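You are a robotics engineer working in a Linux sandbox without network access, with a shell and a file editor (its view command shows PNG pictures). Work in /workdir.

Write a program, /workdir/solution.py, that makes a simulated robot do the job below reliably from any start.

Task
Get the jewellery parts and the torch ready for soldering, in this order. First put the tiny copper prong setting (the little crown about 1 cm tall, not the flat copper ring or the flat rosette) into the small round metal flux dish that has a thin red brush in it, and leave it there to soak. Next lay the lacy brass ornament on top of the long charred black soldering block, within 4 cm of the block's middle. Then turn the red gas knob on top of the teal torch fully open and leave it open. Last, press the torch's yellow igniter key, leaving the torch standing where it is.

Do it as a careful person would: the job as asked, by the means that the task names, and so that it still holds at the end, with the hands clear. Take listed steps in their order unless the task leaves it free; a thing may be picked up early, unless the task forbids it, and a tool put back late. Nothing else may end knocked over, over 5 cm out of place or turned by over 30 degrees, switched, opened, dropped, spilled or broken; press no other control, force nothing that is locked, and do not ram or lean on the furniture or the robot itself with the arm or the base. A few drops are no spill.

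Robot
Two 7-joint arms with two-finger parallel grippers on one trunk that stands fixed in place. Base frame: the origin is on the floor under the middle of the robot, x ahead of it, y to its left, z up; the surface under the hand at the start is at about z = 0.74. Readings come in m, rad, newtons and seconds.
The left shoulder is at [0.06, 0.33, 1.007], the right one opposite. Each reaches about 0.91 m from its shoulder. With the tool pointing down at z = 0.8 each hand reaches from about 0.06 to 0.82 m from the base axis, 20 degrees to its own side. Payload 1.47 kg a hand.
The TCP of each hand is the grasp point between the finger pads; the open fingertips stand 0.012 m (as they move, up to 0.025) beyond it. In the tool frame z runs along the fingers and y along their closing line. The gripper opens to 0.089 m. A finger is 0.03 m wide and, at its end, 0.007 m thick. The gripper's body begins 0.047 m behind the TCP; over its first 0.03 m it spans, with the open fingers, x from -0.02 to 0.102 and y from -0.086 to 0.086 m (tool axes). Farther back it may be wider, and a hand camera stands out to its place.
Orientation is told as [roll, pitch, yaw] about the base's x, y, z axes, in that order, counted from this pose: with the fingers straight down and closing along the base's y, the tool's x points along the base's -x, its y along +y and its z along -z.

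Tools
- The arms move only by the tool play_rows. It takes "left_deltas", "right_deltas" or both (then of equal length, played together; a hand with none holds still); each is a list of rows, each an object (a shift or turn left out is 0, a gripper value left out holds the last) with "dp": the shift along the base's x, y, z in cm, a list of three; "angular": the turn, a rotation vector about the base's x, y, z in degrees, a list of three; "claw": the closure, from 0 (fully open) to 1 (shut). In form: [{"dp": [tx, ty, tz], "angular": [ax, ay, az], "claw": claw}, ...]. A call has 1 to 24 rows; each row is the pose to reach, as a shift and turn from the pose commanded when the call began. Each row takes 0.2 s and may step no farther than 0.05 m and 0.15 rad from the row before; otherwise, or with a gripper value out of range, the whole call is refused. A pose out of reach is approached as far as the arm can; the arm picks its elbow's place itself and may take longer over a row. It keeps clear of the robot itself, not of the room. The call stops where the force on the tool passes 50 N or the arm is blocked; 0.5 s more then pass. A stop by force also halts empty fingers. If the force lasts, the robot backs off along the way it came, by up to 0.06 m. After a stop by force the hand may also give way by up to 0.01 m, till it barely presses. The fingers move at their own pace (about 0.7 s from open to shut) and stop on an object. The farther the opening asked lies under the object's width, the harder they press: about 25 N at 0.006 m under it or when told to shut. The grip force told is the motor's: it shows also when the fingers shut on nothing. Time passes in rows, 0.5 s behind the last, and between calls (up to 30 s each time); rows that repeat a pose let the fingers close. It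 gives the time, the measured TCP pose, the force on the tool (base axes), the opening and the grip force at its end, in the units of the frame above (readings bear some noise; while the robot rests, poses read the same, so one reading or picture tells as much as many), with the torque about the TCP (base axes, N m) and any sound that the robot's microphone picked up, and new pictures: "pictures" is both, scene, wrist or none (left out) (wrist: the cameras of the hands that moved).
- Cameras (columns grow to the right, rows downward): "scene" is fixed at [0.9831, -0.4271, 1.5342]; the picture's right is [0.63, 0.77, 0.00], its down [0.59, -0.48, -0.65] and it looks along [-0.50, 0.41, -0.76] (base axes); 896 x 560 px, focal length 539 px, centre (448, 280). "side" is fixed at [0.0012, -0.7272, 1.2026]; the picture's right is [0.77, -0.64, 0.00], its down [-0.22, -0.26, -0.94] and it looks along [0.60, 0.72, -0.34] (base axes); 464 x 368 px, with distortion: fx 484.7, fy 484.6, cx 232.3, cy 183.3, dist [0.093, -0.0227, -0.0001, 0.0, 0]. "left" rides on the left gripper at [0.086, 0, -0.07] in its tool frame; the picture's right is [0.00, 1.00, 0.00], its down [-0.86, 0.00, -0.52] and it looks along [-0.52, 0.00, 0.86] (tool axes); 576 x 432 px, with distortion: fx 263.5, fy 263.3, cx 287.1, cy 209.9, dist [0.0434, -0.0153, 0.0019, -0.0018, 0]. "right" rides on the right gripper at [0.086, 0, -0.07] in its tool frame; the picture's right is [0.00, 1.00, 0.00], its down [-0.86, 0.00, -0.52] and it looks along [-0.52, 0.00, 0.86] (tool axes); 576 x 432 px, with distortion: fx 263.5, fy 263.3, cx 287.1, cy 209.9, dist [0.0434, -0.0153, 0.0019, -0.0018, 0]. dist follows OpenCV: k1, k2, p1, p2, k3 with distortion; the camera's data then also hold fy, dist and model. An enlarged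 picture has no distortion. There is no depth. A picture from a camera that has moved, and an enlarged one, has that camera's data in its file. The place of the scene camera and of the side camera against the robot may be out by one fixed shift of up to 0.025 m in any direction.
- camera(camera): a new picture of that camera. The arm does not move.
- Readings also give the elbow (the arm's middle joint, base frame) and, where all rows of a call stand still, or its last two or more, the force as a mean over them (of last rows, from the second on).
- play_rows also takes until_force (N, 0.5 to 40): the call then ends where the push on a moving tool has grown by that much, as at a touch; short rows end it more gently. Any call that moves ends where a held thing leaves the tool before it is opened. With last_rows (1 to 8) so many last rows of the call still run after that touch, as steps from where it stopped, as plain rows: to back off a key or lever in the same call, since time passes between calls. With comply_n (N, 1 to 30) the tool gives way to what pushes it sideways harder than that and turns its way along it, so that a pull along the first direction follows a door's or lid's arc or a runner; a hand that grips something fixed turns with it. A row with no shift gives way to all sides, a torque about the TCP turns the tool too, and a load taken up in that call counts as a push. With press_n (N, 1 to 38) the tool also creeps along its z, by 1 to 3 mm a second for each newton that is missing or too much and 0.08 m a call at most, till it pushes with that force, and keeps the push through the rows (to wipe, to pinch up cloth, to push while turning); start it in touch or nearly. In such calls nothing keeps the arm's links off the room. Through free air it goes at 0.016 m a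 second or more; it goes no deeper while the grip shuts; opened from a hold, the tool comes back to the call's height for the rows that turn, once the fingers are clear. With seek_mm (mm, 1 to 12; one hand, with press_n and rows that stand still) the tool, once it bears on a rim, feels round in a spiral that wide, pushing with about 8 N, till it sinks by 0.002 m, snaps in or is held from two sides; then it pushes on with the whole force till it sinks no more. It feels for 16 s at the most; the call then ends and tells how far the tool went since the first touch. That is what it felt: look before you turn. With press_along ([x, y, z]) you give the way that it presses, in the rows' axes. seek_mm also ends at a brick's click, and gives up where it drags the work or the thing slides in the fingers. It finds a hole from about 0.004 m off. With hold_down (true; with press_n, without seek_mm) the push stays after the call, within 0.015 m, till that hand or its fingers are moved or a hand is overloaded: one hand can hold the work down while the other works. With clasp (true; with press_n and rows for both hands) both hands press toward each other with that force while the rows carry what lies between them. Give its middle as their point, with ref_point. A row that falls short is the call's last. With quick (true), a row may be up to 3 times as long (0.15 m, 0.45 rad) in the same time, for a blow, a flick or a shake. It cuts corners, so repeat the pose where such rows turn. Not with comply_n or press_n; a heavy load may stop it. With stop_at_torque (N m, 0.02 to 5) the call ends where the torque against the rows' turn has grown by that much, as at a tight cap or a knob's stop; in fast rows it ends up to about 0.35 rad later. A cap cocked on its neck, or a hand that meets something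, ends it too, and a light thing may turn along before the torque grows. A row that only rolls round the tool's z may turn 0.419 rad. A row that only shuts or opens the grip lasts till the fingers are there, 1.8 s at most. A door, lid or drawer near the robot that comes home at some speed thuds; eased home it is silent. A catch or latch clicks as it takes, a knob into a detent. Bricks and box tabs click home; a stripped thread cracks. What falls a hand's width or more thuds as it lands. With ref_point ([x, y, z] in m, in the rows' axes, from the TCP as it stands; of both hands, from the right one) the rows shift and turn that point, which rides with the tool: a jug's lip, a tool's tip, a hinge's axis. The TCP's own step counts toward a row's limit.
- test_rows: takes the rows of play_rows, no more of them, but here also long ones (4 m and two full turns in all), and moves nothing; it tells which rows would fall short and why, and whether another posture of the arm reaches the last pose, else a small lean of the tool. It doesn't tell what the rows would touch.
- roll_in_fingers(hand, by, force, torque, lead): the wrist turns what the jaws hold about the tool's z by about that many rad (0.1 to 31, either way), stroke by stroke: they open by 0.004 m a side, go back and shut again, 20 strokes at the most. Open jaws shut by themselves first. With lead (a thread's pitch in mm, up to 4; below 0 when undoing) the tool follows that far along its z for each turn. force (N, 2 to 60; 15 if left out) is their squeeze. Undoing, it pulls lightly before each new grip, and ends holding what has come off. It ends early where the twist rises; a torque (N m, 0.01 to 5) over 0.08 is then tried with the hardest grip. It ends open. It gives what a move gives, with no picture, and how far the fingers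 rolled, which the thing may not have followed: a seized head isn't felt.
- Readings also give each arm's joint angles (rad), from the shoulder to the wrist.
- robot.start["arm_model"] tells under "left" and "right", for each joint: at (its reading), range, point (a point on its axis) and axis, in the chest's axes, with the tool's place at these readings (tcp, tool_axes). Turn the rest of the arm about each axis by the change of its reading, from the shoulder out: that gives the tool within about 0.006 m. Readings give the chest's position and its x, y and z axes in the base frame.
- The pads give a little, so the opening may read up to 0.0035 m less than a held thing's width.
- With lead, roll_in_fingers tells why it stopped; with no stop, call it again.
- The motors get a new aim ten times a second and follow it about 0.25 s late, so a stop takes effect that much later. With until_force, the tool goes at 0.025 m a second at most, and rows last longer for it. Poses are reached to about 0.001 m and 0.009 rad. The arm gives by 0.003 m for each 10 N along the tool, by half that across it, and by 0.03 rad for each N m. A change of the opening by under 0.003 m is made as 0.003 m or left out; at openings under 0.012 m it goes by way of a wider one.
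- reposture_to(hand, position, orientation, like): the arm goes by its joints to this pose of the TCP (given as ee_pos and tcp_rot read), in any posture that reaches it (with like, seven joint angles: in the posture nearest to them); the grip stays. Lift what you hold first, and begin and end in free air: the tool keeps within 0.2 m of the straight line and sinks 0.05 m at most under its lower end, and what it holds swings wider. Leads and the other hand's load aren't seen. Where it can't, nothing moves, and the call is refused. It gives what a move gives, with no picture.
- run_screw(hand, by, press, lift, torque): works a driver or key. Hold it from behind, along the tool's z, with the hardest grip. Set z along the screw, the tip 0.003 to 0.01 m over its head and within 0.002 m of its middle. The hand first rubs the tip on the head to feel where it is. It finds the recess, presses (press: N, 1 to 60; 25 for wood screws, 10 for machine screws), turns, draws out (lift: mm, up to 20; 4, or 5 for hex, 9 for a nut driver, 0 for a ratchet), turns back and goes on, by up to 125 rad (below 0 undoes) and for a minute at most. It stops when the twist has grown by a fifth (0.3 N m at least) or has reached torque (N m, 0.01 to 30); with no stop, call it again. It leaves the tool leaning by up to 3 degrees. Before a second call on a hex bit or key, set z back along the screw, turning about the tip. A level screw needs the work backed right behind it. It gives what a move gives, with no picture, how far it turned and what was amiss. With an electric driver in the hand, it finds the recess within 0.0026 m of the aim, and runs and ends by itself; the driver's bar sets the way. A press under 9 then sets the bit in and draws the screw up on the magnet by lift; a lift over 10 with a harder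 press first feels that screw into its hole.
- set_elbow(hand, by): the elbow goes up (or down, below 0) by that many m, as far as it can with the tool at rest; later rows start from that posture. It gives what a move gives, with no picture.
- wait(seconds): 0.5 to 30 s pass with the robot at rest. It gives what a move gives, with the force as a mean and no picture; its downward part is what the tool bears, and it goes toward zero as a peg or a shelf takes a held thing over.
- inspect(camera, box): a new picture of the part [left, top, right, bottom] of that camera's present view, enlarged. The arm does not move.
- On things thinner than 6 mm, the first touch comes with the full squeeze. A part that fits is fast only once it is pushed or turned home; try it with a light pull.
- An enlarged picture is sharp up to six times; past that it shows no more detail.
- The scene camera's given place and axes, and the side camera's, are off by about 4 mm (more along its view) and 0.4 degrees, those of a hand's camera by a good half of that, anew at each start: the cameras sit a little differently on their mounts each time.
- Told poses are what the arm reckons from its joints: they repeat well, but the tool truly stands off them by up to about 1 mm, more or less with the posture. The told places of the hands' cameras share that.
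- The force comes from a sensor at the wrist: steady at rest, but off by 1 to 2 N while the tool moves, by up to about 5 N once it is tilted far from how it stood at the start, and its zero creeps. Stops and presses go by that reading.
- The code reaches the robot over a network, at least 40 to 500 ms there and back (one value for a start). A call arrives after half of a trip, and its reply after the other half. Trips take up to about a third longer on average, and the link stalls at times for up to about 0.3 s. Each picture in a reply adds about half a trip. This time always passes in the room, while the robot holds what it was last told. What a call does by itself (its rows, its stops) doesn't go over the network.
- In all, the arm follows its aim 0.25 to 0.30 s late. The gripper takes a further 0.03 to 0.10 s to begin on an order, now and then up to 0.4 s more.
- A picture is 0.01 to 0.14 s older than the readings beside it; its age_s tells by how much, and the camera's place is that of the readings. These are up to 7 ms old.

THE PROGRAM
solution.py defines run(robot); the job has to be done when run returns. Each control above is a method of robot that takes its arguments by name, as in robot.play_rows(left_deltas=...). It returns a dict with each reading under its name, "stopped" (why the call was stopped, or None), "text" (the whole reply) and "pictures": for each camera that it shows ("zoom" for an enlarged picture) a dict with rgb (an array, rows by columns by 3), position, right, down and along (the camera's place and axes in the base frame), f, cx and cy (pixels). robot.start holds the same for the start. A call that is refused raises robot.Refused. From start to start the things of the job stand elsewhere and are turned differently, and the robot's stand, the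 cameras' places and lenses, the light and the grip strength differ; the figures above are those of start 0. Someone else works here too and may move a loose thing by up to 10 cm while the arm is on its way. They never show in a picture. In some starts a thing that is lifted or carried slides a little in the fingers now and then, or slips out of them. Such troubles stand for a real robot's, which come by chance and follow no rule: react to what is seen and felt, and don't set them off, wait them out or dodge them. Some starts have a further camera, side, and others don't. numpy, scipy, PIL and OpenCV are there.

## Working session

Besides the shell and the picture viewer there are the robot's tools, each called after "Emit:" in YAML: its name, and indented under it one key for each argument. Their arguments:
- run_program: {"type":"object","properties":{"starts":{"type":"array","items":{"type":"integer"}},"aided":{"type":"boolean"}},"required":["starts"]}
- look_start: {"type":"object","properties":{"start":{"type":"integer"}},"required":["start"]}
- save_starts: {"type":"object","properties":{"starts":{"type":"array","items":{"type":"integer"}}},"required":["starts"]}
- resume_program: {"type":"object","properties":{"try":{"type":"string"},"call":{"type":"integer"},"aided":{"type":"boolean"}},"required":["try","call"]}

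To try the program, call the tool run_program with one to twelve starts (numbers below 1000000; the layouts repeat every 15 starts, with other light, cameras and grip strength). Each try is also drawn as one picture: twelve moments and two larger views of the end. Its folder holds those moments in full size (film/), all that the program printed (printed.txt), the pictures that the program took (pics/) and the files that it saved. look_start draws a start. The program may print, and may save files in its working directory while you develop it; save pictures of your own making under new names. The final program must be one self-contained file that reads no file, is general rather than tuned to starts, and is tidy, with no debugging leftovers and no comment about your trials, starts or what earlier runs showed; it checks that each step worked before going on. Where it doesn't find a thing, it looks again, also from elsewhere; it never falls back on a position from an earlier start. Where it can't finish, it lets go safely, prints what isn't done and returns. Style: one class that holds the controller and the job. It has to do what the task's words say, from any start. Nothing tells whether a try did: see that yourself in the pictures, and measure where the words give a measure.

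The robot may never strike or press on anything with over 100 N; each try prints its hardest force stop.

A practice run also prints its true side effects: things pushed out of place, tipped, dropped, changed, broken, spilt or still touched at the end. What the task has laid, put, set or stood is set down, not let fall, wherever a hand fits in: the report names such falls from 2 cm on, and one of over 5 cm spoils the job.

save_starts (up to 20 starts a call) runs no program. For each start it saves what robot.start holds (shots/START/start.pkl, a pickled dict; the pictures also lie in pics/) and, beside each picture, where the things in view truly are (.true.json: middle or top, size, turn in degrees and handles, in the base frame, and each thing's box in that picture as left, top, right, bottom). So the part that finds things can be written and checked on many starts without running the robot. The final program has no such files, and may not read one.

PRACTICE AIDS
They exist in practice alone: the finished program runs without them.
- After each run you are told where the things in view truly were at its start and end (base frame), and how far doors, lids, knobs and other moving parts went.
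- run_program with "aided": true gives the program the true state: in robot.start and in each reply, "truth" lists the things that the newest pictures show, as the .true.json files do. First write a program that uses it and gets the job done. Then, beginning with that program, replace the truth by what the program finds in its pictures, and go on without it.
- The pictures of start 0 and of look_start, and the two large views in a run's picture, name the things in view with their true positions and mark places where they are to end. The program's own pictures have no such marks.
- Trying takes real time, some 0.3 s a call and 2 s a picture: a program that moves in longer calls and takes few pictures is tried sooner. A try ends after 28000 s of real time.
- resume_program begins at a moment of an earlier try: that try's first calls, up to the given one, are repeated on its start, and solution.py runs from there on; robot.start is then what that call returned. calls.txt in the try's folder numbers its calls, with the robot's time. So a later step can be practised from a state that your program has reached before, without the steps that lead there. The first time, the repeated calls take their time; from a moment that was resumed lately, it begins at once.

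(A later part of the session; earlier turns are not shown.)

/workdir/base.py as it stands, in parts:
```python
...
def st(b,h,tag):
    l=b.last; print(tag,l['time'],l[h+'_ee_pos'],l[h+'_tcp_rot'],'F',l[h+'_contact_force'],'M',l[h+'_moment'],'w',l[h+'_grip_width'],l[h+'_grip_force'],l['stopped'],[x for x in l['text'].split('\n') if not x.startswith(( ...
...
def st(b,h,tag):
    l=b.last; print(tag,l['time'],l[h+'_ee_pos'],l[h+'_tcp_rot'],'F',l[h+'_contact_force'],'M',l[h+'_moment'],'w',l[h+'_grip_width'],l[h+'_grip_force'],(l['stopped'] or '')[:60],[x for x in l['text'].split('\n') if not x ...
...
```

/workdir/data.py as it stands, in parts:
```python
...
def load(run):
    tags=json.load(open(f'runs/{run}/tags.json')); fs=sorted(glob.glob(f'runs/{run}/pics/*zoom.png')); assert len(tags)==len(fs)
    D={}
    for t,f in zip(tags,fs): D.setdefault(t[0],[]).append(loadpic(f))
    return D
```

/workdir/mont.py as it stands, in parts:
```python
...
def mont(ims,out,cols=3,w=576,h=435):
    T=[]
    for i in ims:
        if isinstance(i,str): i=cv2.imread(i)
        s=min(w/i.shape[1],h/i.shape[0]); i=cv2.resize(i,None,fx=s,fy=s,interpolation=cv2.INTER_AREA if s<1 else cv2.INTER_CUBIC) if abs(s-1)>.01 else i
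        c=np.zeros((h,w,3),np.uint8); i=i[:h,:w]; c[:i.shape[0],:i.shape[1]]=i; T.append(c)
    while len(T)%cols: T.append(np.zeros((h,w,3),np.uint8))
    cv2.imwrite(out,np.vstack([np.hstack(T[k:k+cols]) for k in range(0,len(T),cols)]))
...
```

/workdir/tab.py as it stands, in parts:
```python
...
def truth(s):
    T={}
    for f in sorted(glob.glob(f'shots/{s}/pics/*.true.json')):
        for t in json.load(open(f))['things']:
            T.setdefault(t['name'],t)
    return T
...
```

```bash
cd /workdir && ls && cat base.py && cat vis.py && cat data.py && cat tab.py && cat mont.py
```

```text
base.py
data.py
mont.py
pics
runs
shots
solution.py
start0
t1.py
t2.py
t3.py
t4.py
tab.py
v
vis.py
import numpy as np, pickle, cv2
from scipy.spatial.transform import Rotation as Rot
R0=np.diag([-1.,1.,-1.])
def ori(yaw=0,pitch=0,roll=0):
    return Rot.from_euler('xyz',[roll,pitch,yaw],degrees=True).as_matrix()@R0
class B:
    def __init__(s,robot):
        s.r=robot; s.last=robot.start; s.n=0
    def pose(s,h):
        return np.array(s.last[h+'_ee_pos']), Rot.from_euler('xyz',s.last[h+'_tcp_rot']).as_matrix()@R0
    def rows(s,h,p,R,claw=None,step=0.04,turn=0.13):
        p0,Ra=s.pose(h)
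        d=np.array(p)-p0 if p is not None else np.zeros(3)
        w=Rot.from_matrix(R@Ra.T).as_rotvec() if R is not None else np.zeros(3)
        n=int(max(1,np.ceil(np.linalg.norm(d)/step),np.ceil(np.linalg.norm(w)/turn)))
        rows=[]
        for k in range(1,min(n,24)+1):
            r={'dp':list(map(float,d*100*k/n)),'angular':list(map(float,np.degrees(w)*k/n))}
            if claw is not None: r['claw']=claw
            rows.append(r)
        return rows,n<=24
    def go(s,h,p=None,R=None,claw=None,step=0.04,turn=0.13,**kw):
        while True:
            rows,done=s.rows(h,p,R,claw,step,turn)
            s.last=s.r.play_rows(**{h+'_deltas':rows},**kw)
            if s.last['stopped']: return s.last
            if done: return s.last
    def save(s,name,pic):
        pickle.dump(pic,open(name+'.pkl','wb'))
    def shot(s,h,name,at=None,half=72):
        if at is None:
            pic=s.r.camera(camera=h)['pictures'][h]
        else:
            p,R=s.pose(h)
            c=p+R@np.array([.086,0,-.07]); v=R.T@(np.array(at)-c)
            z=v@[-.5178,0,.8556]; u=287.1+263.5*v[1]/z; w=209.9+263.5*(v@[-.8556,0,-.5178])/z
            box=[int(max(0,u-half)),int(max(0,w-half*.75)),int(min(576,u+half)),int(min(432,w+half*.75))]
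            rep=s.r.inspect(camera=h,box=box); pic=rep['pictures']['zoom']

        s.save(name,pic); return pic
    def look(s,h,at,dist,R):
        along=R@np.array([-.5178,0,.8556])
        c=np.array(at)-along*dist
        return s.go(h,c-R@np.array([.086,0,-.07]),R)
def tip(w): return 0.012+np.sqrt(0.055**2-(w/2-0.009)**2)-0.042039
def claw(w): return float(np.clip(1-w/0.0889,0,1))
def T(rep,name):
    t=rep['truth']; t=t['things'] if isinstance(t,dict) else t
    for x in t:
        if x['name']==name: return x
def st(b,h,tag):
    l=b.last; print(tag,l['time'],l[h+'_ee_pos'],l[h+'_tcp_rot'],'F',l[h+'_contact_force'],'M',l[h+'_moment'],'w',l[h+'_grip_width'],l[h+'_grip_force'],l['stopped'],[x for x in l['text'].split('\n') if not x.startswith(('left_','right_','chest','time'))],[k for k in l if not k.startswith(('left_','right_','chest','time','text','stopped','truth','pictures'))])
def zoom(robot,b,cam,at,half,name):
    p=robot.start['pictures'][cam]; v=np.array(at)-p['position']; z=v@p['along']
    u=p['cx']+p['f']*(v@p['right'])/z; w=p['cy']+p['f']*(v@p['down'])/z
    H,W=p['rgb'].shape[:2]
    box=[int(max(0,u-half)),int(max(0,w-half*H/W)),int(min(W,u+half)),int(min(H,w+half*H/W))]
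    return robot.inspect(camera=cam,box=box)
def st(b,h,tag):
    l=b.last; print(tag,l['time'],l[h+'_ee_pos'],l[h+'_tcp_rot'],'F',l[h+'_contact_force'],'M',l[h+'_moment'],'w',l[h+'_grip_width'],l[h+'_grip_force'],(l['stopped'] or '')[:60],[x for x in l['text'].split('\n') if not x.startswith(('stopped','left_','right_','chest','time','left joints','right joints'))] or '')
def tt(r):
    k=T(r,'torch gas knob');t=T(r,'butane torch');y=T(r,'torch igniter key')
    print('    knob',k and (k['centre'],k['now']),'torch',t and (t['centre'],t['yaw'],t['tilt']),'key',y and y['now'])
import numpy as np, cv2, itertools
from scipy.spatial.transform import Rotation as Rot
from scipy.optimize import least_squares
NEFF=30
def mk(p,fix=np.zeros(6)):
    A=np.array([p['right'],p['down'],p['along']]); U,_,V=np.linalg.svd(A); A=U@V
    K=np.array([[p['f'],0,p['cx']-.5],[0,p['f'],p['cy']-.5],[0,0,1]])
    return fixed(dict(rgb=p['rgb'],at=np.array(p['position']),axes=A,K=K),fix)
def fixed(v,fix):
    return dict(v,at=v['at']+fix[:3]@v['axes'],axes=Rot.from_rotvec(fix[3:]).as_matrix()@v['axes'])
def project(v,P):
    q=(np.asarray(P)-v['at'])@(v['K']@v['axes']).T
    return q[...,:2]/q[...,2:]
def rays(v,uv):
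    uv=np.asarray(uv,float)
    return np.concatenate([uv,np.ones_like(uv[...,:1])],-1)@np.linalg.inv(v['K']@v['axes']).T
def ground(v,uv,z):
    r=rays(v,uv); return v['at']+r*((z-v['at'][2])/r[...,2])[...,None]
def grid(c,half,res):
    a=np.arange(-round(half/res),round(half/res)+1)*res
    return np.stack([*np.meshgrid(c[0]+a,c[1]+a,indexing='ij'),np.full((len(a),)*2,c[2])],-1)
def sample(v,P,img=None,border=cv2.BORDER_CONSTANT):
    uv=project(v,P).astype(np.float32)
    return cv2.remap(v['rgb'] if img is None else img,uv[...,0],uv[...,1],cv2.INTER_LINEAR,borderMode=border)
def calibrate(views,c):
    G=grid(c,0.13,0.0005)
    tops=[cv2.cvtColor(sample(v,G),cv2.COLOR_RGB2GRAY) for v in views]
    sift=cv2.SIFT_create(contrastThreshold=0.015)
    feats=[sift.detectAndCompute(t,cv2.erode((t>0).astype(np.uint8),np.ones((15,15)))) for t in tops]
    pairs=[]
    for i,j in itertools.combinations(range(len(views)),2):
        m=cv2.BFMatcher(crossCheck=True).match(feats[i][1],feats[j][1])
        a=np.array([feats[i][0][x.queryIdx].pt for x in m]); b=np.array([feats[j][0][x.trainIdx].pt for x in m])
        k=np.linalg.norm(a-b,axis=1)<40
        P=[np.column_stack([G[0,0,:2]+x[k,::-1]*0.0005,np.full(k.sum(),c[2])]) for x in(a,b)]
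        pairs.append((i,j,project(views[i],P[0]),project(views[j],P[1])))
    def gaps(fix):
        V=[fixed(v,fix) for v in views]; out=[]
        for i,j,a,b in pairs:
            n=np.cross(rays(V[i],a),rays(V[j],b)); base=V[j]['at']-V[i]['at']; out.append(n@base/np.linalg.norm(n,axis=1)*np.linalg.norm(views[j]['at']-views[i]['at'])/np.linalg.norm(base))
        return np.concatenate(out)
    sig=np.array([.002]*3+[.003]*3); fix=np.zeros(6)
    for s in(.004,.001,.0005,.0003,.0003):
        w=1/(1+(gaps(fix)/s)**2); w=np.sqrt(w/w.sum()*NEFF)/.0003
        r=least_squares(lambda x:np.concatenate([gaps(x)*w,x/sig]),fix,x_scale=sig); fix=r.x
    g=gaps(fix)
    V=[fixed(v,fix) for v in views]; Z=[]
    for i,j,a,b in pairs:
        ra,rb=rays(V[i],a),rays(V[j],b); n=np.cross(ra,rb); t=(np.cross(V[j]['at']-V[i]['at'],rb)*n).sum(1)/(n*n).sum(1)
        Z.append(V[i]['at'][2]+t*ra[:,2])
    Z=np.concatenate(Z)[abs(g)<.0004]
    cov=np.linalg.inv(r.jac.T@r.jac)
    return fix,(len(g),(abs(g)<.0004).sum(),np.median(abs(g)),np.median(abs(gaps(np.zeros(6)))),np.percentile(Z,[10,25,50]).round(4),np.sqrt(np.diag(cov)).round(4))
def shrink(v,k):
    rgb=cv2.resize(v['rgb'],None,fx=k,fy=k,interpolation=cv2.INTER_AREA)
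    return dict(v,rgb=rgb,K=np.array([[k,0,(k-1)/2],[0,k,(k-1)/2],[0,0,1]])@v['K'])
def detail(rgb):
    a=np.log(rgb.astype(np.float32)+12)
    g=a.mean(2); f=np.dstack([g,1.5*(a[...,0]-a[...,2])/2])
    f=cv2.GaussianBlur(f,(0,0),0.6)
    f=f-cv2.GaussianBlur(f,(0,0),3)
    return f/np.sqrt(cv2.GaussianBlur((f*f).sum(2),(0,0),3)+0.02**2)[...,None]
def stereo(views,top,scale=0.5,floor=0.0,P1=0.12,P2=1.6):
    V=[shrink(v,scale) for v in views]; ref=V[0]; h,w=ref['rgb'].shape[:2]
    F=[detail(v['rgb']) for v in V]
    base=max(np.linalg.norm(v['at']-ref['at']) for v in V)
    zc=ref['at'][2]; step=1/(ref['K'][0,0]*base)
    inv=np.arange(1/(zc-floor),1/(zc-top),step)
    C=np.empty((h,w,len(inv)),np.float32)
    back=np.linalg.inv(ref['K']@ref['axes'])
    for k,q in enumerate(inv):
        cs=[]
        for v,f in zip(V[1:],F[1:]):
            H=v['K']@v['axes']@(np.eye(3)-np.outer(ref['at']-v['at'],[0,0,q]))@back
            g=cv2.warpPerspective(f,H,(w,h),flags=cv2.INTER_LINEAR|cv2.WARP_INVERSE_MAP,borderValue=(np.nan,)*2)
            d=np.abs(g-F[0]); d=np.minimum(d[...,0]+d[...,1],1.5)
            cs.append(cv2.blur(np.nan_to_num(d,nan=0.8),(3,3)))
        cs=np.array(cs); C[...,k]=(cs.sum(0)-0.7*cs.max(0))/(len(cs)-0.7)
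    S=np.zeros_like(C)
    for c,s in((C,S),(C[::-1],S[::-1]),(C.swapaxes(0,1),S.swapaxes(0,1)),(C.swapaxes(0,1)[::-1],S.swapaxes(0,1)[::-1])):
        L=np.zeros_like(c[0])
        for i in range(len(c)):
            L-=L.min(1,keepdims=True); M=np.minimum(L,P2)
            M[:,1:]=np.minimum(M[:,1:],L[:,:-1]+P1); M[:,:-1]=np.minimum(M[:,:-1],L[:,1:]+P1)
            L=M+c[i]; s[i]+=L
    k=S.argmin(2).clip(1,len(inv)-2)[...,None]
    Cb=cv2.blur(C,(5,5)) if C.shape[2]<=512 else C
    a,b,c=[np.take_along_axis(Cb,k+d,2)[...,0] for d in(-1,0,1)]
    kk=k[...,0]+np.clip((a-c)/(2*np.maximum(np.maximum(a,c)-b,0.02)),-.7,.7)
    z=zc-1/(inv[0]+kk*step)
    best=np.take_along_axis(S,k,2)[...,0]
    rival=np.where(abs(np.arange(len(inv))-k)>3,S,np.inf).min(2)
    uv=np.stack(np.meshgrid(np.arange(w),np.arange(h)),-1)
    return ground(ref,uv,z),ref['rgb'],b,rival-best,k[...,0]
Q=dict(cw=2.0,half=.005,rail=.00046,post=.0005,tip=.0007,z0=.0005,z1=.0062,z2=.009,floor=60,wall=52,wr=22,low=100,top=205,postc=100,tipc=215,sat=0.9,hp=0.003,blur=0.7,win=0.0088,sh=1.2)
def tones(rgb):
    a=np.log(rgb.astype(np.float32)+15)
    return np.dstack([a.mean(2),Q['cw']*(a[...,0]-(a[...,1]+a[...,2])/2)])
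def hp(t,res): return t-cv2.GaussianBlur(t,(0,0),Q['hp']/res)
def draw_setting(turn,ray,res,n,ground_rgb):
    corner=np.array([[1,1],[-1,1],[-1,-1],[1,-1]])*Q['half']
    at=lambda k,z:np.array([*corner[k%4],z-0.0045])
    cu=lambda v:(v*(1+.2*Q['sat']),v*(1-.1*Q['sat']),v*(1-.25*Q['sat']))
    parts=[]
    for k in range(4):
        parts.append(([at(k,Q['z0']),at(k+1,Q['z0']),at(k+1,Q['z1']),at(k,Q['z1'])],(Q['wall'],Q['wr'],Q['wr']),0))
        parts+=[([at(k,z),at(k+1,z)],cu(c),Q['rail']) for z,c in((Q['z0'],Q['low']),(Q['z1'],Q['top']))]
        parts+=[([at(k,0),at(k,Q['z2']-.0005)],cu(Q['postc']),Q['post']),([at(k,Q['z2'])]*2,cu(Q['tipc']),Q['tip'])]
    big=np.empty((3*n,3*n,3),np.uint8); big[:]=(100,95,95)
    parts=[(np.array(p)@turn.T,c,r) for p,c,r in parts]
    parts.sort(key=lambda t:-(t[0].mean(0)@ray-t[2]*3))
    parts.insert(0,(np.array([at(k,0) for k in range(4)])*[Q['sh'],Q['sh'],1]@Rot.from_euler('z',np.arctan2(turn[1,0],turn[0,0])).as_matrix().T,(Q['floor'],Q['floor']*.95,Q['floor']*.95),0))
    for p,c,r in parts:
        q=p[:,:2]-p[:,2:]*ray[:2]/ray[2]
        q=np.round((q[:,::-1]*3/res+(3*n-1)/2)*16).astype(np.int32)
        if r: cv2.line(big,tuple(q[0]),tuple(q[1]),c,max(1,round(6*r/res)),cv2.LINE_8,4)
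        else: cv2.fillConvexPoly(big,q,c,cv2.LINE_8,4)
    return cv2.resize(big,(n,n),interpolation=cv2.INTER_AREA)
UP=[(0,y) for y in range(0,90,10)]
FALLEN=[(90,y) for y in range(0,360,15)]+[(180,y) for y in range(0,90,15)]
def match_setting(views,foot,poses=UP,reach=0.006,res=0.0004,dbg=False):
    c=np.array(foot)+[0,0,0.0048]; G=grid(c,0.0088+reach,res); n=2*round(0.0088/res)+1
    crops=[hp(tones(sample(v,G,border=cv2.BORDER_REPLICATE)),res) for v in views]
    best=(-1,)
    for tilt,yaw in poses:
        turn=Rot.from_euler('xz',[tilt,yaw],degrees=True).as_matrix(); s=0; Ts=[]
        for v,crop in zip(views,crops):
            ray=c-v['at']; d=np.linalg.norm(ray)
            t=draw_setting(turn,ray/d,res,n,None); Ts.append(t)
            t=cv2.GaussianBlur(t,(0,0),max(0.5,Q['blur']*d/v['K'][0,0]/res))
            s=s+cv2.matchTemplate(crop,hp(tones(t),res),cv2.TM_CCOEFF_NORMED)/len(views)
        i,j=np.unravel_index(s.argmax(),s.shape)
        if s[i,j]>best[0]: best=(float(s[i,j]),G[i+n//2,j+n//2],tilt,yaw)+((sample(views[0],G)[i:i+n,j:j+n],Ts[0]) if dbg else ())
    return best
def copper_spots(v,P,count):
    t=tones(v['rgb'])[...,1]; px=np.median(np.linalg.norm(P-v['at'],axis=2))/v['K'][0,0]
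    d=cv2.GaussianBlur(t,(0,0),0.003/px)-cv2.GaussianBlur(t,(0,0),0.008/px)
    k=int(0.012/px)|1
    i,j=np.nonzero((d==cv2.dilate(d,np.ones((k,k))))&(d>0.02))
    o=np.argsort(-d[i,j])[:count]
    return np.column_stack([j[o],i[o]]),d[i,j][o]
import json,glob,cv2,numpy as np
def loadpic(f):
    j=json.load(open(f[:-4]+'.json')); p={k:(np.array(v) if isinstance(v,list) else v) for k,v in j.items()}
    p['rgb']=cv2.imread(f)[...,::-1].copy(); p['file']=f; return p
def load(run):
    tags=json.load(open(f'runs/{run}/tags.json')); fs=sorted(glob.glob(f'runs/{run}/pics/*zoom.png')); assert len(tags)==len(fs)
    D={}
    for t,f in zip(tags,fs): D.setdefault(t[0],[]).append(loadpic(f))
    return D
import json,glob,pickle,sys
def truth(s):
    T={}
    for f in sorted(glob.glob(f'shots/{s}/pics/*.true.json')):
        for t in json.load(open(f))['things']:
            T.setdefault(t['name'],t)
    return T
if __name__=='__main__':
    names=set()
    for s in range(20): names|=set(truth(s))
    for n in sorted(names):
        print(n)
        for s in range(20):
            t=truth(s).get(n)
            if t: print('  ',s,t['centre'],t.get('size',''),t.get('yaw',''),t.get('tilt',''),t.get('foot_top_z',''),t.get('axis',''),t.get('shut_open',''),t.get('now',''))
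    for s in range(20):
        st=pickle.load(open(f'shots/{s}/start.pkl','rb'))
        print(s,st['left_ee_pos'],st['left_tcp_rot'],st['right_ee_pos'],st['right_tcp_rot'],list(st['pictures']),st['pictures']['scene']['position'],st['pictures']['scene']['f'],st['pictures']['left']['f'],st['pictures']['left']['rgb'].shape,st['chest position'])
import sys,cv2,numpy as np
def mont(ims,out,cols=3,w=576,h=435):
    T=[]
    for i in ims:
        if isinstance(i,str): i=cv2.imread(i)
        s=min(w/i.shape[1],h/i.shape[0]); i=cv2.resize(i,None,fx=s,fy=s,interpolation=cv2.INTER_AREA if s<1 else cv2.INTER_CUBIC) if abs(s-1)>.01 else i
        c=np.zeros((h,w,3),np.uint8); i=i[:h,:w]; c[:i.shape[0],:i.shape[1]]=i; T.append(c)
    while len(T)%cols: T.append(np.zeros((h,w,3),np.uint8))
    cv2.imwrite(out,np.vstack([np.hstack(T[k:k+cols]) for k in range(0,len(T),cols)]))
if __name__=='__main__':
    mont(sys.argv[3:],sys.argv[1],int(sys.argv[2]))
```

```bash
cd /workdir && cat solution.py && ls runs && ls shots/0 && cat shots/0/pics/*scene*.true.json | head -c 5000
```

```text
import numpy as np, pickle, cv2
from scipy.spatial.transform import Rotation as Rot
R0=np.diag([-1.,1.,-1.])
def ori(yaw=0,pitch=0,roll=0):
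    return Rot.from_euler('xyz',[roll,pitch,yaw],degrees=True).as_matrix()@R0
class B:
    def __init__(s,robot):
        s.r=robot; s.last=robot.start; s.n=0
    def pose(s,h):
        return np.array(s.last[h+'_ee_pos']), Rot.from_euler('xyz',s.last[h+'_tcp_rot']).as_matrix()@R0
    def rows(s,h,p,R,claw=None,step=0.04,turn=0.13):
        p0,Ra=s.pose(h)
        d=np.array(p)-p0 if p is not None else np.zeros(3)
        w=Rot.from_matrix(R@Ra.T).as_rotvec() if R is not None else np.zeros(3)
        n=int(max(1,np.ceil(np.linalg.norm(d)/step),np.ceil(np.linalg.norm(w)/turn)))
        rows=[]
        for k in range(1,min(n,24)+1):
            r={'dp':list(map(float,d*100*k/n)),'angular':list(map(float,np.degrees(w)*k/n))}
            if claw is not None: r['claw']=claw
            rows.append(r)
        return rows,n<=24
    def go(s,h,p=None,R=None,claw=None,step=0.04,turn=0.13,**kw):
        while True:
            rows,done=s.rows(h,p,R,claw,step,turn)
            s.last=s.r.play_rows(**{h+'_deltas':rows},**kw)
            if s.last['stopped']: return s.last
            if done: return s.last
    def save(s,name,pic):
        pickle.dump(pic,open(name+'.pkl','wb'))
    def shot(s,h,name,at=None,half=72):
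        if at is None:
            pic=s.r.camera(camera=h)['pictures'][h]
        else:
            p,R=s.pose(h)
            c=p+R@np.array([.086,0,-.07]); v=R.T@(np.array(at)-c)
            z=v@[-.5178,0,.8556]; u=287.1+263.5*v[1]/z; w=209.9+263.5*(v@[-.8556,0,-.5178])/z
            box=[int(max(0,u-half)),int(max(0,w-half*.75)),int(min(576,u+half)),int(min(432,w+half*.75))]
            rep=s.r.inspect(camera=h,box=box); pic=rep['pictures']['zoom']

        s.save(name,pic); return pic
    def look(s,h,at,dist,R):
        along=R@np.array([-.5178,0,.8556])
        c=np.array(at)-along*dist
        return s.go(h,c-R@np.array([.086,0,-.07]),R)
def tip(w): return 0.012+np.sqrt(0.055**2-(w/2-0.009)**2)-0.042039
def claw(w): return float(np.clip(1-w/0.0889,0,1))
def T(rep,name):
    t=rep['truth']; t=t['things'] if isinstance(t,dict) else t
    for x in t:
        if x['name']==name: return x
def st(b,h,tag):
    l=b.last; print(tag,l['time'],l[h+'_ee_pos'],l[h+'_tcp_rot'],'F',l[h+'_contact_force'],'M',l[h+'_moment'],'w',l[h+'_grip_width'],l[h+'_grip_force'],l['stopped'],[x for x in l['text'].split('\n') if not x.startswith(('left_','right_','chest','time'))],[k for k in l if not k.startswith(('left_','right_','chest','time','text','stopped','truth','pictures'))])
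def zoom(robot,b,cam,at,half,name):
    p=robot.start['pictures'][cam]; v=np.array(at)-p['position']; z=v@p['along']
    u=p['cx']+p['f']*(v@p['right'])/z; w=p['cy']+p['f']*(v@p['down'])/z
    H,W=p['rgb'].shape[:2]
    box=[int(max(0,u-half)),int(max(0,w-half*H/W)),int(min(W,u+half)),int(min(H,w+half*H/W))]
    return robot.inspect(camera=cam,box=box)
def st(b,h,tag):
    l=b.last; print(tag,l['time'],l[h+'_ee_pos'],l[h+'_tcp_rot'],'F',l[h+'_contact_force'],'M',l[h+'_moment'],'w',l[h+'_grip_width'],l[h+'_grip_force'],(l['stopped'] or '')[:60],[x for x in l['text'].split('\n') if not x.startswith(('stopped','left_','right_','chest','time','left joints','right joints'))] or '')
def tt(r):
    k=T(r,'torch gas knob');t=T(r,'butane torch');y=T(r,'torch igniter key')
    print('    knob',k and (k['centre'],k['now']),'torch',t and (t['centre'],t['yaw'],t['tilt']),'key',y and y['now'])
import json
TAGS=[]
def snap(b,h,tag,box):
    box=[int(round(v)) for v in box]
    r=b.r.inspect(camera=h,box=box); TAGS.append([tag,h,r.get('truth')])
def aim(b,h,tag,at,half):
    p,R=b.pose(h)
    c=p+R@np.array([.086,0,-.07]); v=R.T@(np.array(at)-c)
    z=v@[-.5178,0,.8556]; u=287.1+263.5*v[1]/z; w=209.9+263.5*(v@[-.8556,0,-.5178])/z
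    hw=half*263.5/z; hh=hw*.75
    u=np.clip(u,hw,576-hw); w=np.clip(w,hh,max(hh,236-hh))
    snap(b,h,tag,[u-hw,w-hh,u+hw,w+hh])
def both(b,pl,pr,R):
    l,_=b.rows('left',pl,R); r,_=b.rows('right',pr,R); n=max(len(l),len(r))
    l+= [l[-1]]*(n-len(l)); r+=[r[-1]]*(n-len(r))
    b.last=b.r.play_rows(left_deltas=l,right_deltas=r)
def scan(b,h,tag,at,zt,half,yaw=0,base=0.04,ahead=0.07):
    R=ori(yaw)
    for k,(dx,dy) in enumerate([(0,0),(0.3,1),(0.3,-1),(-0.9,0)]):
        cam=np.array([at[0],at[1],zt+0.07])+R@np.array([ahead+dx*base,dy*base,0])
        b.go(h,cam-R@np.array([.086,0,-.07]),R); aim(b,h,tag,at,half)
def run(robot):
    b=B(robot)
    g=lambda n:np.array(T(robot.start,n)['centre'])
    S,D,O,Bk,K=map(g,['copper prong setting','flux dish','brass filigree ornament','charred soldering block','torch gas knob'])
    for tag,x,pitch in(('near',0.34,0),('far',0.52,-10)):
        for dx,dy in [(0,0),(-0.02,0.055),(-0.02,-0.055),(0.05,0)]:
            both(b,[x+dx,0.22+dy,1.13],[x+dx,-0.2+dy,1.13],ori(0,pitch))
            for h in('left','right'):
                snap(b,h,tag+h,[128,0,448,240])
    for dx,dy,dz in [(0,0,0),(0,0.04,0),(0,-0.04,0),(0,0,0.04)]:
        both(b,[0.42+dx,0.4+dy,1.15],[0.42+dx,-0.06+dy,1.13+dz],ori(0,-35))
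        snap(b,'right','tall',[0,0,576,432])
    b.go('left',[0.3,0.45,1.15],ori(0))
    h='right'
    scan(b,h,'setting',S,0.95,0.11)
    aim(b,h,'settingzoom',S,0.04)
    scan(b,h,'dish',D,0.95,0.11)
    C=[0.45,-0.12,0.74]
    for yaw,pitch in[(0,0),(-60,10),(-120,-10),(-180,10)]:
        R=ori(yaw,pitch); b.go(h,[0.45,-0.15,1.0],R); b.look(h,C,0.33,R) if False else None
        ray=R@np.array([-np.sin(.3),0,np.cos(.3)]); cam=np.array(C)-ray*0.33
        b.go(h,cam-R@np.array([.086,0,-.07]),R); aim(b,h,'calright',C,0.13)
    b.go(h,[0.55,-0.3,1.0],ori(0))
    scan(b,h,'ornament',O,0.92,0.1)
    b.go(h,[0.35,-0.35,1.1],ori(0))
    h='left'
    scan(b,h,'block',Bk,1.05,0.22,base=0.055,ahead=0.08)
    b.go(h,[0.5,0.1,1.05])
    scan(b,h,'torch',K,1.03,0.07,base=0.03,ahead=0.05)
    json.dump(TAGS,open('tags.json','w'))
002_start0
003_start7
004_start7
005_start7
006_start1
006_start17
006_start7
007_start5
008_start0
008_start13
008_start4
pics
start.pkl
{"time_s": 0.0, "things": [{"name": "copper prong setting", "centre": [0.363, -0.105, 0.744], "size": [0.011, 0.011, 0.009], "yaw": -175.0, "tilt": 0, "foot_top_z": [0.74, 0.749], "box": [368, 265, 376, 273]}, {"name": "flux dish", "centre": [0.39, 0.064, 0.755], "size": [0.066, 0.066, 0.03], "yaw": -90.0, "tilt": 0, "foot_top_z": [0.74, 0.77], "box": [433, 216, 467, 248]}, {"name": "brass filigree ornament", "centre": [0.753, -0.26, 0.749], "size": [0.064, 0.049, 0.018], "yaw": -98.0, "tilt": 0, "foot_top_z": [0.74, 0.758], "box": [412, 457, 460, 500]}, {"name": "charred soldering block", "centre": [0.486, 0.218, 0.761], "size": [0.353, 0.117, 0.025], "yaw": -90.0, "tilt": 0, "foot_top_z": [0.749, 0.774], "box": [475, 171, 598, 284]}, {"name": "torch gas knob", "centre": [0.62, 0.04, 0.901], "handles": [[0.62, 0.04, 0.902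]], "moves": "turns", "axis": [0.0, 0.0, 1.0], "pivot": [0.62, 0.04, 0.896], "now": 0.0, "shut_open": [0.0, 120.0], "box": [526, 246, 540, 261]}, {"name": "torch igniter key", "centre": [0.593, 0.04, 0.871], "handles": [[0.589, 0.04, 0.871]], "moves": "slides", "axis": [1.0, 0.0, 0.0], "now": -0.0, "shut_open": [0.0, 0.005]}, {"name": "flux brush", "centre": [0.387, 0.086, 0.768], "size": [0.052, 0.024, 0.025], "yaw": -91.0, "tilt": 4, "foot_top_z": [0.754, 0.782], "box": [453, 209, 464, 230]}, {"name": "round wooden block", "centre": [0.453, 0.025, 0.781], "size": [0.056, 0.053, 0.082], "yaw": -90.0, "tilt": 0, "foot_top_z": [0.74, 0.822], "box": [441, 230, 471, 275]}, {"name": "butane torch", "centre": [0.635, 0.04, 0.818], "size": [0.072, 0.098, 0.156], "yaw": -90.0, "tilt": 0, "foot_top_z": [0.74, 0.896], "box": [502, 246, 564, 333]}, {"name": "sooted clay tile", "centre": [0.439, 0.224, 0.744], "size": [0.224, 0.105, 0.009], "yaw": -90.0, "tilt": 0, "foot_top_z": [0.74, 0.749], "box": [484, 180, 555, 244]}, {"name": "broken black tile", "centre": [0.537, 0.248, 0.744], "size": [0.238, 0.096, 0.009], "yaw": -90.0, "tilt": 0, "foot_top_z": [0.74, 0.749], "box": [536, 201, 613, 270]}, {"name": "copper halo ring", "centre": [0.385, -0.028, 0.741], "size": [0.018, 0.018, 0.002], "yaw": -90.0, "tilt": 0, "foot_top_z": [0.74, 0.742], "box": [407, 254, 416, 261]}, {"name": "steel binding wire", "centre": [0.441, -0.06, 0.74], "size": [0.077, 0.09, 0.001], "yaw": -90.0, "tilt": 0, "foot_top_z": [0.74, 0.741]}, {"name": "chain nose pliers handle", "centre": [0.384, -0.117, 0.745], "moves": "turns", "axis": [0.0, 0.0, -1.0], "pivot": [0.417, -0.094, 0.745], "now": 0.0, "shut_open": [0.0, 35.0], "box": [349, 273, 413, 286]}, {"name": "chain nose pliers", "centre": [0.412, -0.116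, 0.745], "size": [0.109, 0.048, 0.01], "yaw": -90.0, "tilt": 0, "foot_top_z": [0.74, 0.75], "box": [350, 279, 408, 298]}, {"name": "tiny copper rosette", "centre": [0.585, -0.031, 0.741], "size": [0.009, 0.009, 0.002], "yaw": -90.0, "tilt": 0, "foot_top_z": [0.74, 0.742]}]}
```

View /workdir/start0/pics/000_scene.png

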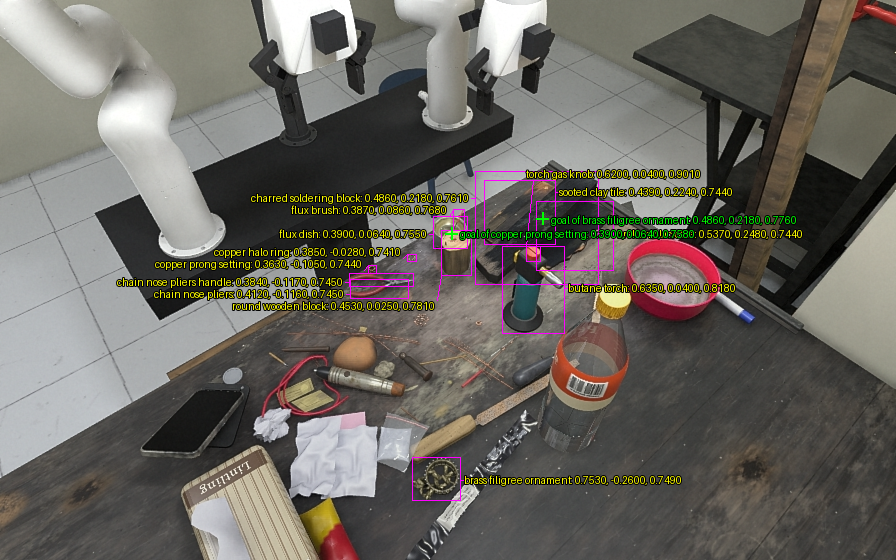

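```bash
cd /workdir && python3 -c "
from data import *
from mont import mont
D=load('008_start0')
mont([D[t][0]['file'] for t in ['nearleft','nearright','farleft','farright','tall','torch']],'v/a.png',3)
"; python3 - <<'E'
import sys; sys.path.insert(0,'/workdir')
import os; os.chdir('/workdir')
from tab import *
for s in range(15):
    T=truth(s); st=pickle.load(open(f'shots/{s}/start.pkl','rb'))
    print(s,[T[n]['centre'][:2] if n in T else None for n in ['copper prong setting','flux dish','brass filigree ornament','torch gas knob']],[T[n]['yaw'] for n in ['flux dish','butane torch','charred soldering block'] if n in T],st['left_ee_pos'],st['right_ee_pos'],st['left_tcp_rot'],list(st['pictures']),st['pictures']['left']['f'])
E
```

```text
0 [[0.363, -0.105], [0.39, 0.064], [0.753, -0.26], [0.62, 0.04]] [-90.0, -90.0, -90.0] [0.4419, 0.1379, 1.0535] [0.3679, -0.1346, 1.1205] [0.0, 0.0, 0.0] ['scene', 'right', 'left', 'side'] 263.5
1 [[0.449, -0.012], [0.29, 0.064], [0.653, -0.26], [0.52, 0.04]] [-90.0, -90.0] [0.4009, 0.2319, 1.0528] [0.4264, -0.181, 1.0632] [0.0, -0.002, 0.0] ['scene', 'right', 'left', 'side'] 263.5
2 [[0.574, -0.05], [0.39, 0.064], [0.753, -0.26], [0.62, 0.04]] [-90.0, -90.0] [0.3572, 0.1613, 1.091] [0.3741, -0.1138, 1.0713] [0.0, 0.0, 0.0] ['scene', 'right', 'left', 'side'] 263.5
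3 [[0.461, 0.012], [0.34, 0.064], [0.703, -0.26], [0.57, 0.04]] [-90.0, -90.0] [0.4002, 0.232, 1.0824] [0.4343, -0.1594, 1.0628] [0.002, 0.0, -0.002] ['scene', 'right', 'left', 'side'] 263.5
4 [[0.404, 0.005], [0.39, 0.064], [0.753, -0.26], [0.62, 0.04]] [-90.0, -90.0] [0.4131, 0.2095, 1.0866] [0.3734, -0.1188, 1.0747] [0.0, -0.002, 0.002] ['scene', 'right', 'left', 'side'] 263.5
5 [[0.488, -0.084], [0.339, 0.064], [0.703, -0.26], [0.57, 0.04]] [-90.0, -90.0, -90.0] [0.3705, 0.1269, 1.0905] [0.3514, -0.1743, 1.1298] [0.002, 0.0, 0.0] ['scene', 'right', 'left', 'side'] 263.5
6 [[0.455, -0.002], [0.34, 0.064], [0.703, -0.26], [0.57, 0.04]] [-90.0, -90.0, -90.0] [0.4234, 0.1873, 1.0476] [0.4264, -0.1797, 1.0771] [0.0, -0.002, 0.0] ['scene', 'right', 'left', 'side'] 263.5
7 [[0.313, -0.094], [0.34, 0.064], [0.703, -0.26], [0.57, 0.04]] [-90.0, -90.0, -90.0] [0.4405, 0.1426, 1.0432] [0.4073, -0.2192, 1.0784] [0.0, 0.0, 0.0] ['scene', 'right', 'left', 'side'] 263.5
8 [[0.571, -0.035], [0.39, 0.064], [0.753, -0.26], [0.62, 0.04]] [-90.0, -90.0] [0.4097, 0.2146, 1.0767] [0.4393, -0.1462, 1.0657] [0.0, -0.002, 0.0] ['scene', 'right', 'left', 'side'] 263.5
9 [[0.362, -0.204], [0.39, 0.064], [0.753, -0.26], [0.62, 0.04]] [-90.0, -90.0] [0.3646, 0.1435, 1.1016] [0.4263, -0.1801, 1.0435] [0.002, 0.0, 0.0] ['scene', 'right', 'left', 'side'] 263.5
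10 [[0.316, 0.045], [0.34, 0.114], [0.703, -0.21], [0.57, 0.09]] [-90.0, -90.0, -90.0] [0.3925, 0.2456, 1.0537] [0.3847, -0.074, 1.1057] [0.0, 0.0, 0.0] ['scene', 'right', 'left', 'side'] 263.5
11 [[0.53, -0.061], [0.389, 0.064], [0.753, -0.26], [0.62, 0.04]] [-90.0, -90.0] [0.3717, 0.1221, 1.1165] [0.3544, -0.167, 1.1087] [0.0, 0.0, -0.002] ['scene', 'right', 'left', 'side'] 263.5
12 [[0.311, -0.191], [0.34, 0.064], [0.703, -0.26], [0.57, 0.04]] [-90.0, -90.0] [0.4273, 0.1764, 1.072] [0.4038, -0.2264, 1.0537] [0.0, 0.0, -0.002] ['scene', 'right', 'left', 'side'] 263.5
13 [[0.425, -0.073], [0.289, 0.064], [0.653, -0.26], [0.52, 0.04]] [-90.0, -90.0, -90.0] [0.4153, 0.2033, 1.0563] [0.3673, -0.1343, 1.0905] [0.0, 0.002, 0.0] ['scene', 'right', 'left', 'side'] 263.5
14 [[0.362, -0.252], [0.389, 0.014], [0.753, -0.31], [0.62, -0.01]] [-90.0, -90.0] [0.4396, 0.1441, 1.0445] [0.4207, -0.2778, 1.0556] [0.0, 0.0, 0.0] ['scene', 'right', 'left', 'side'] 263.5
```

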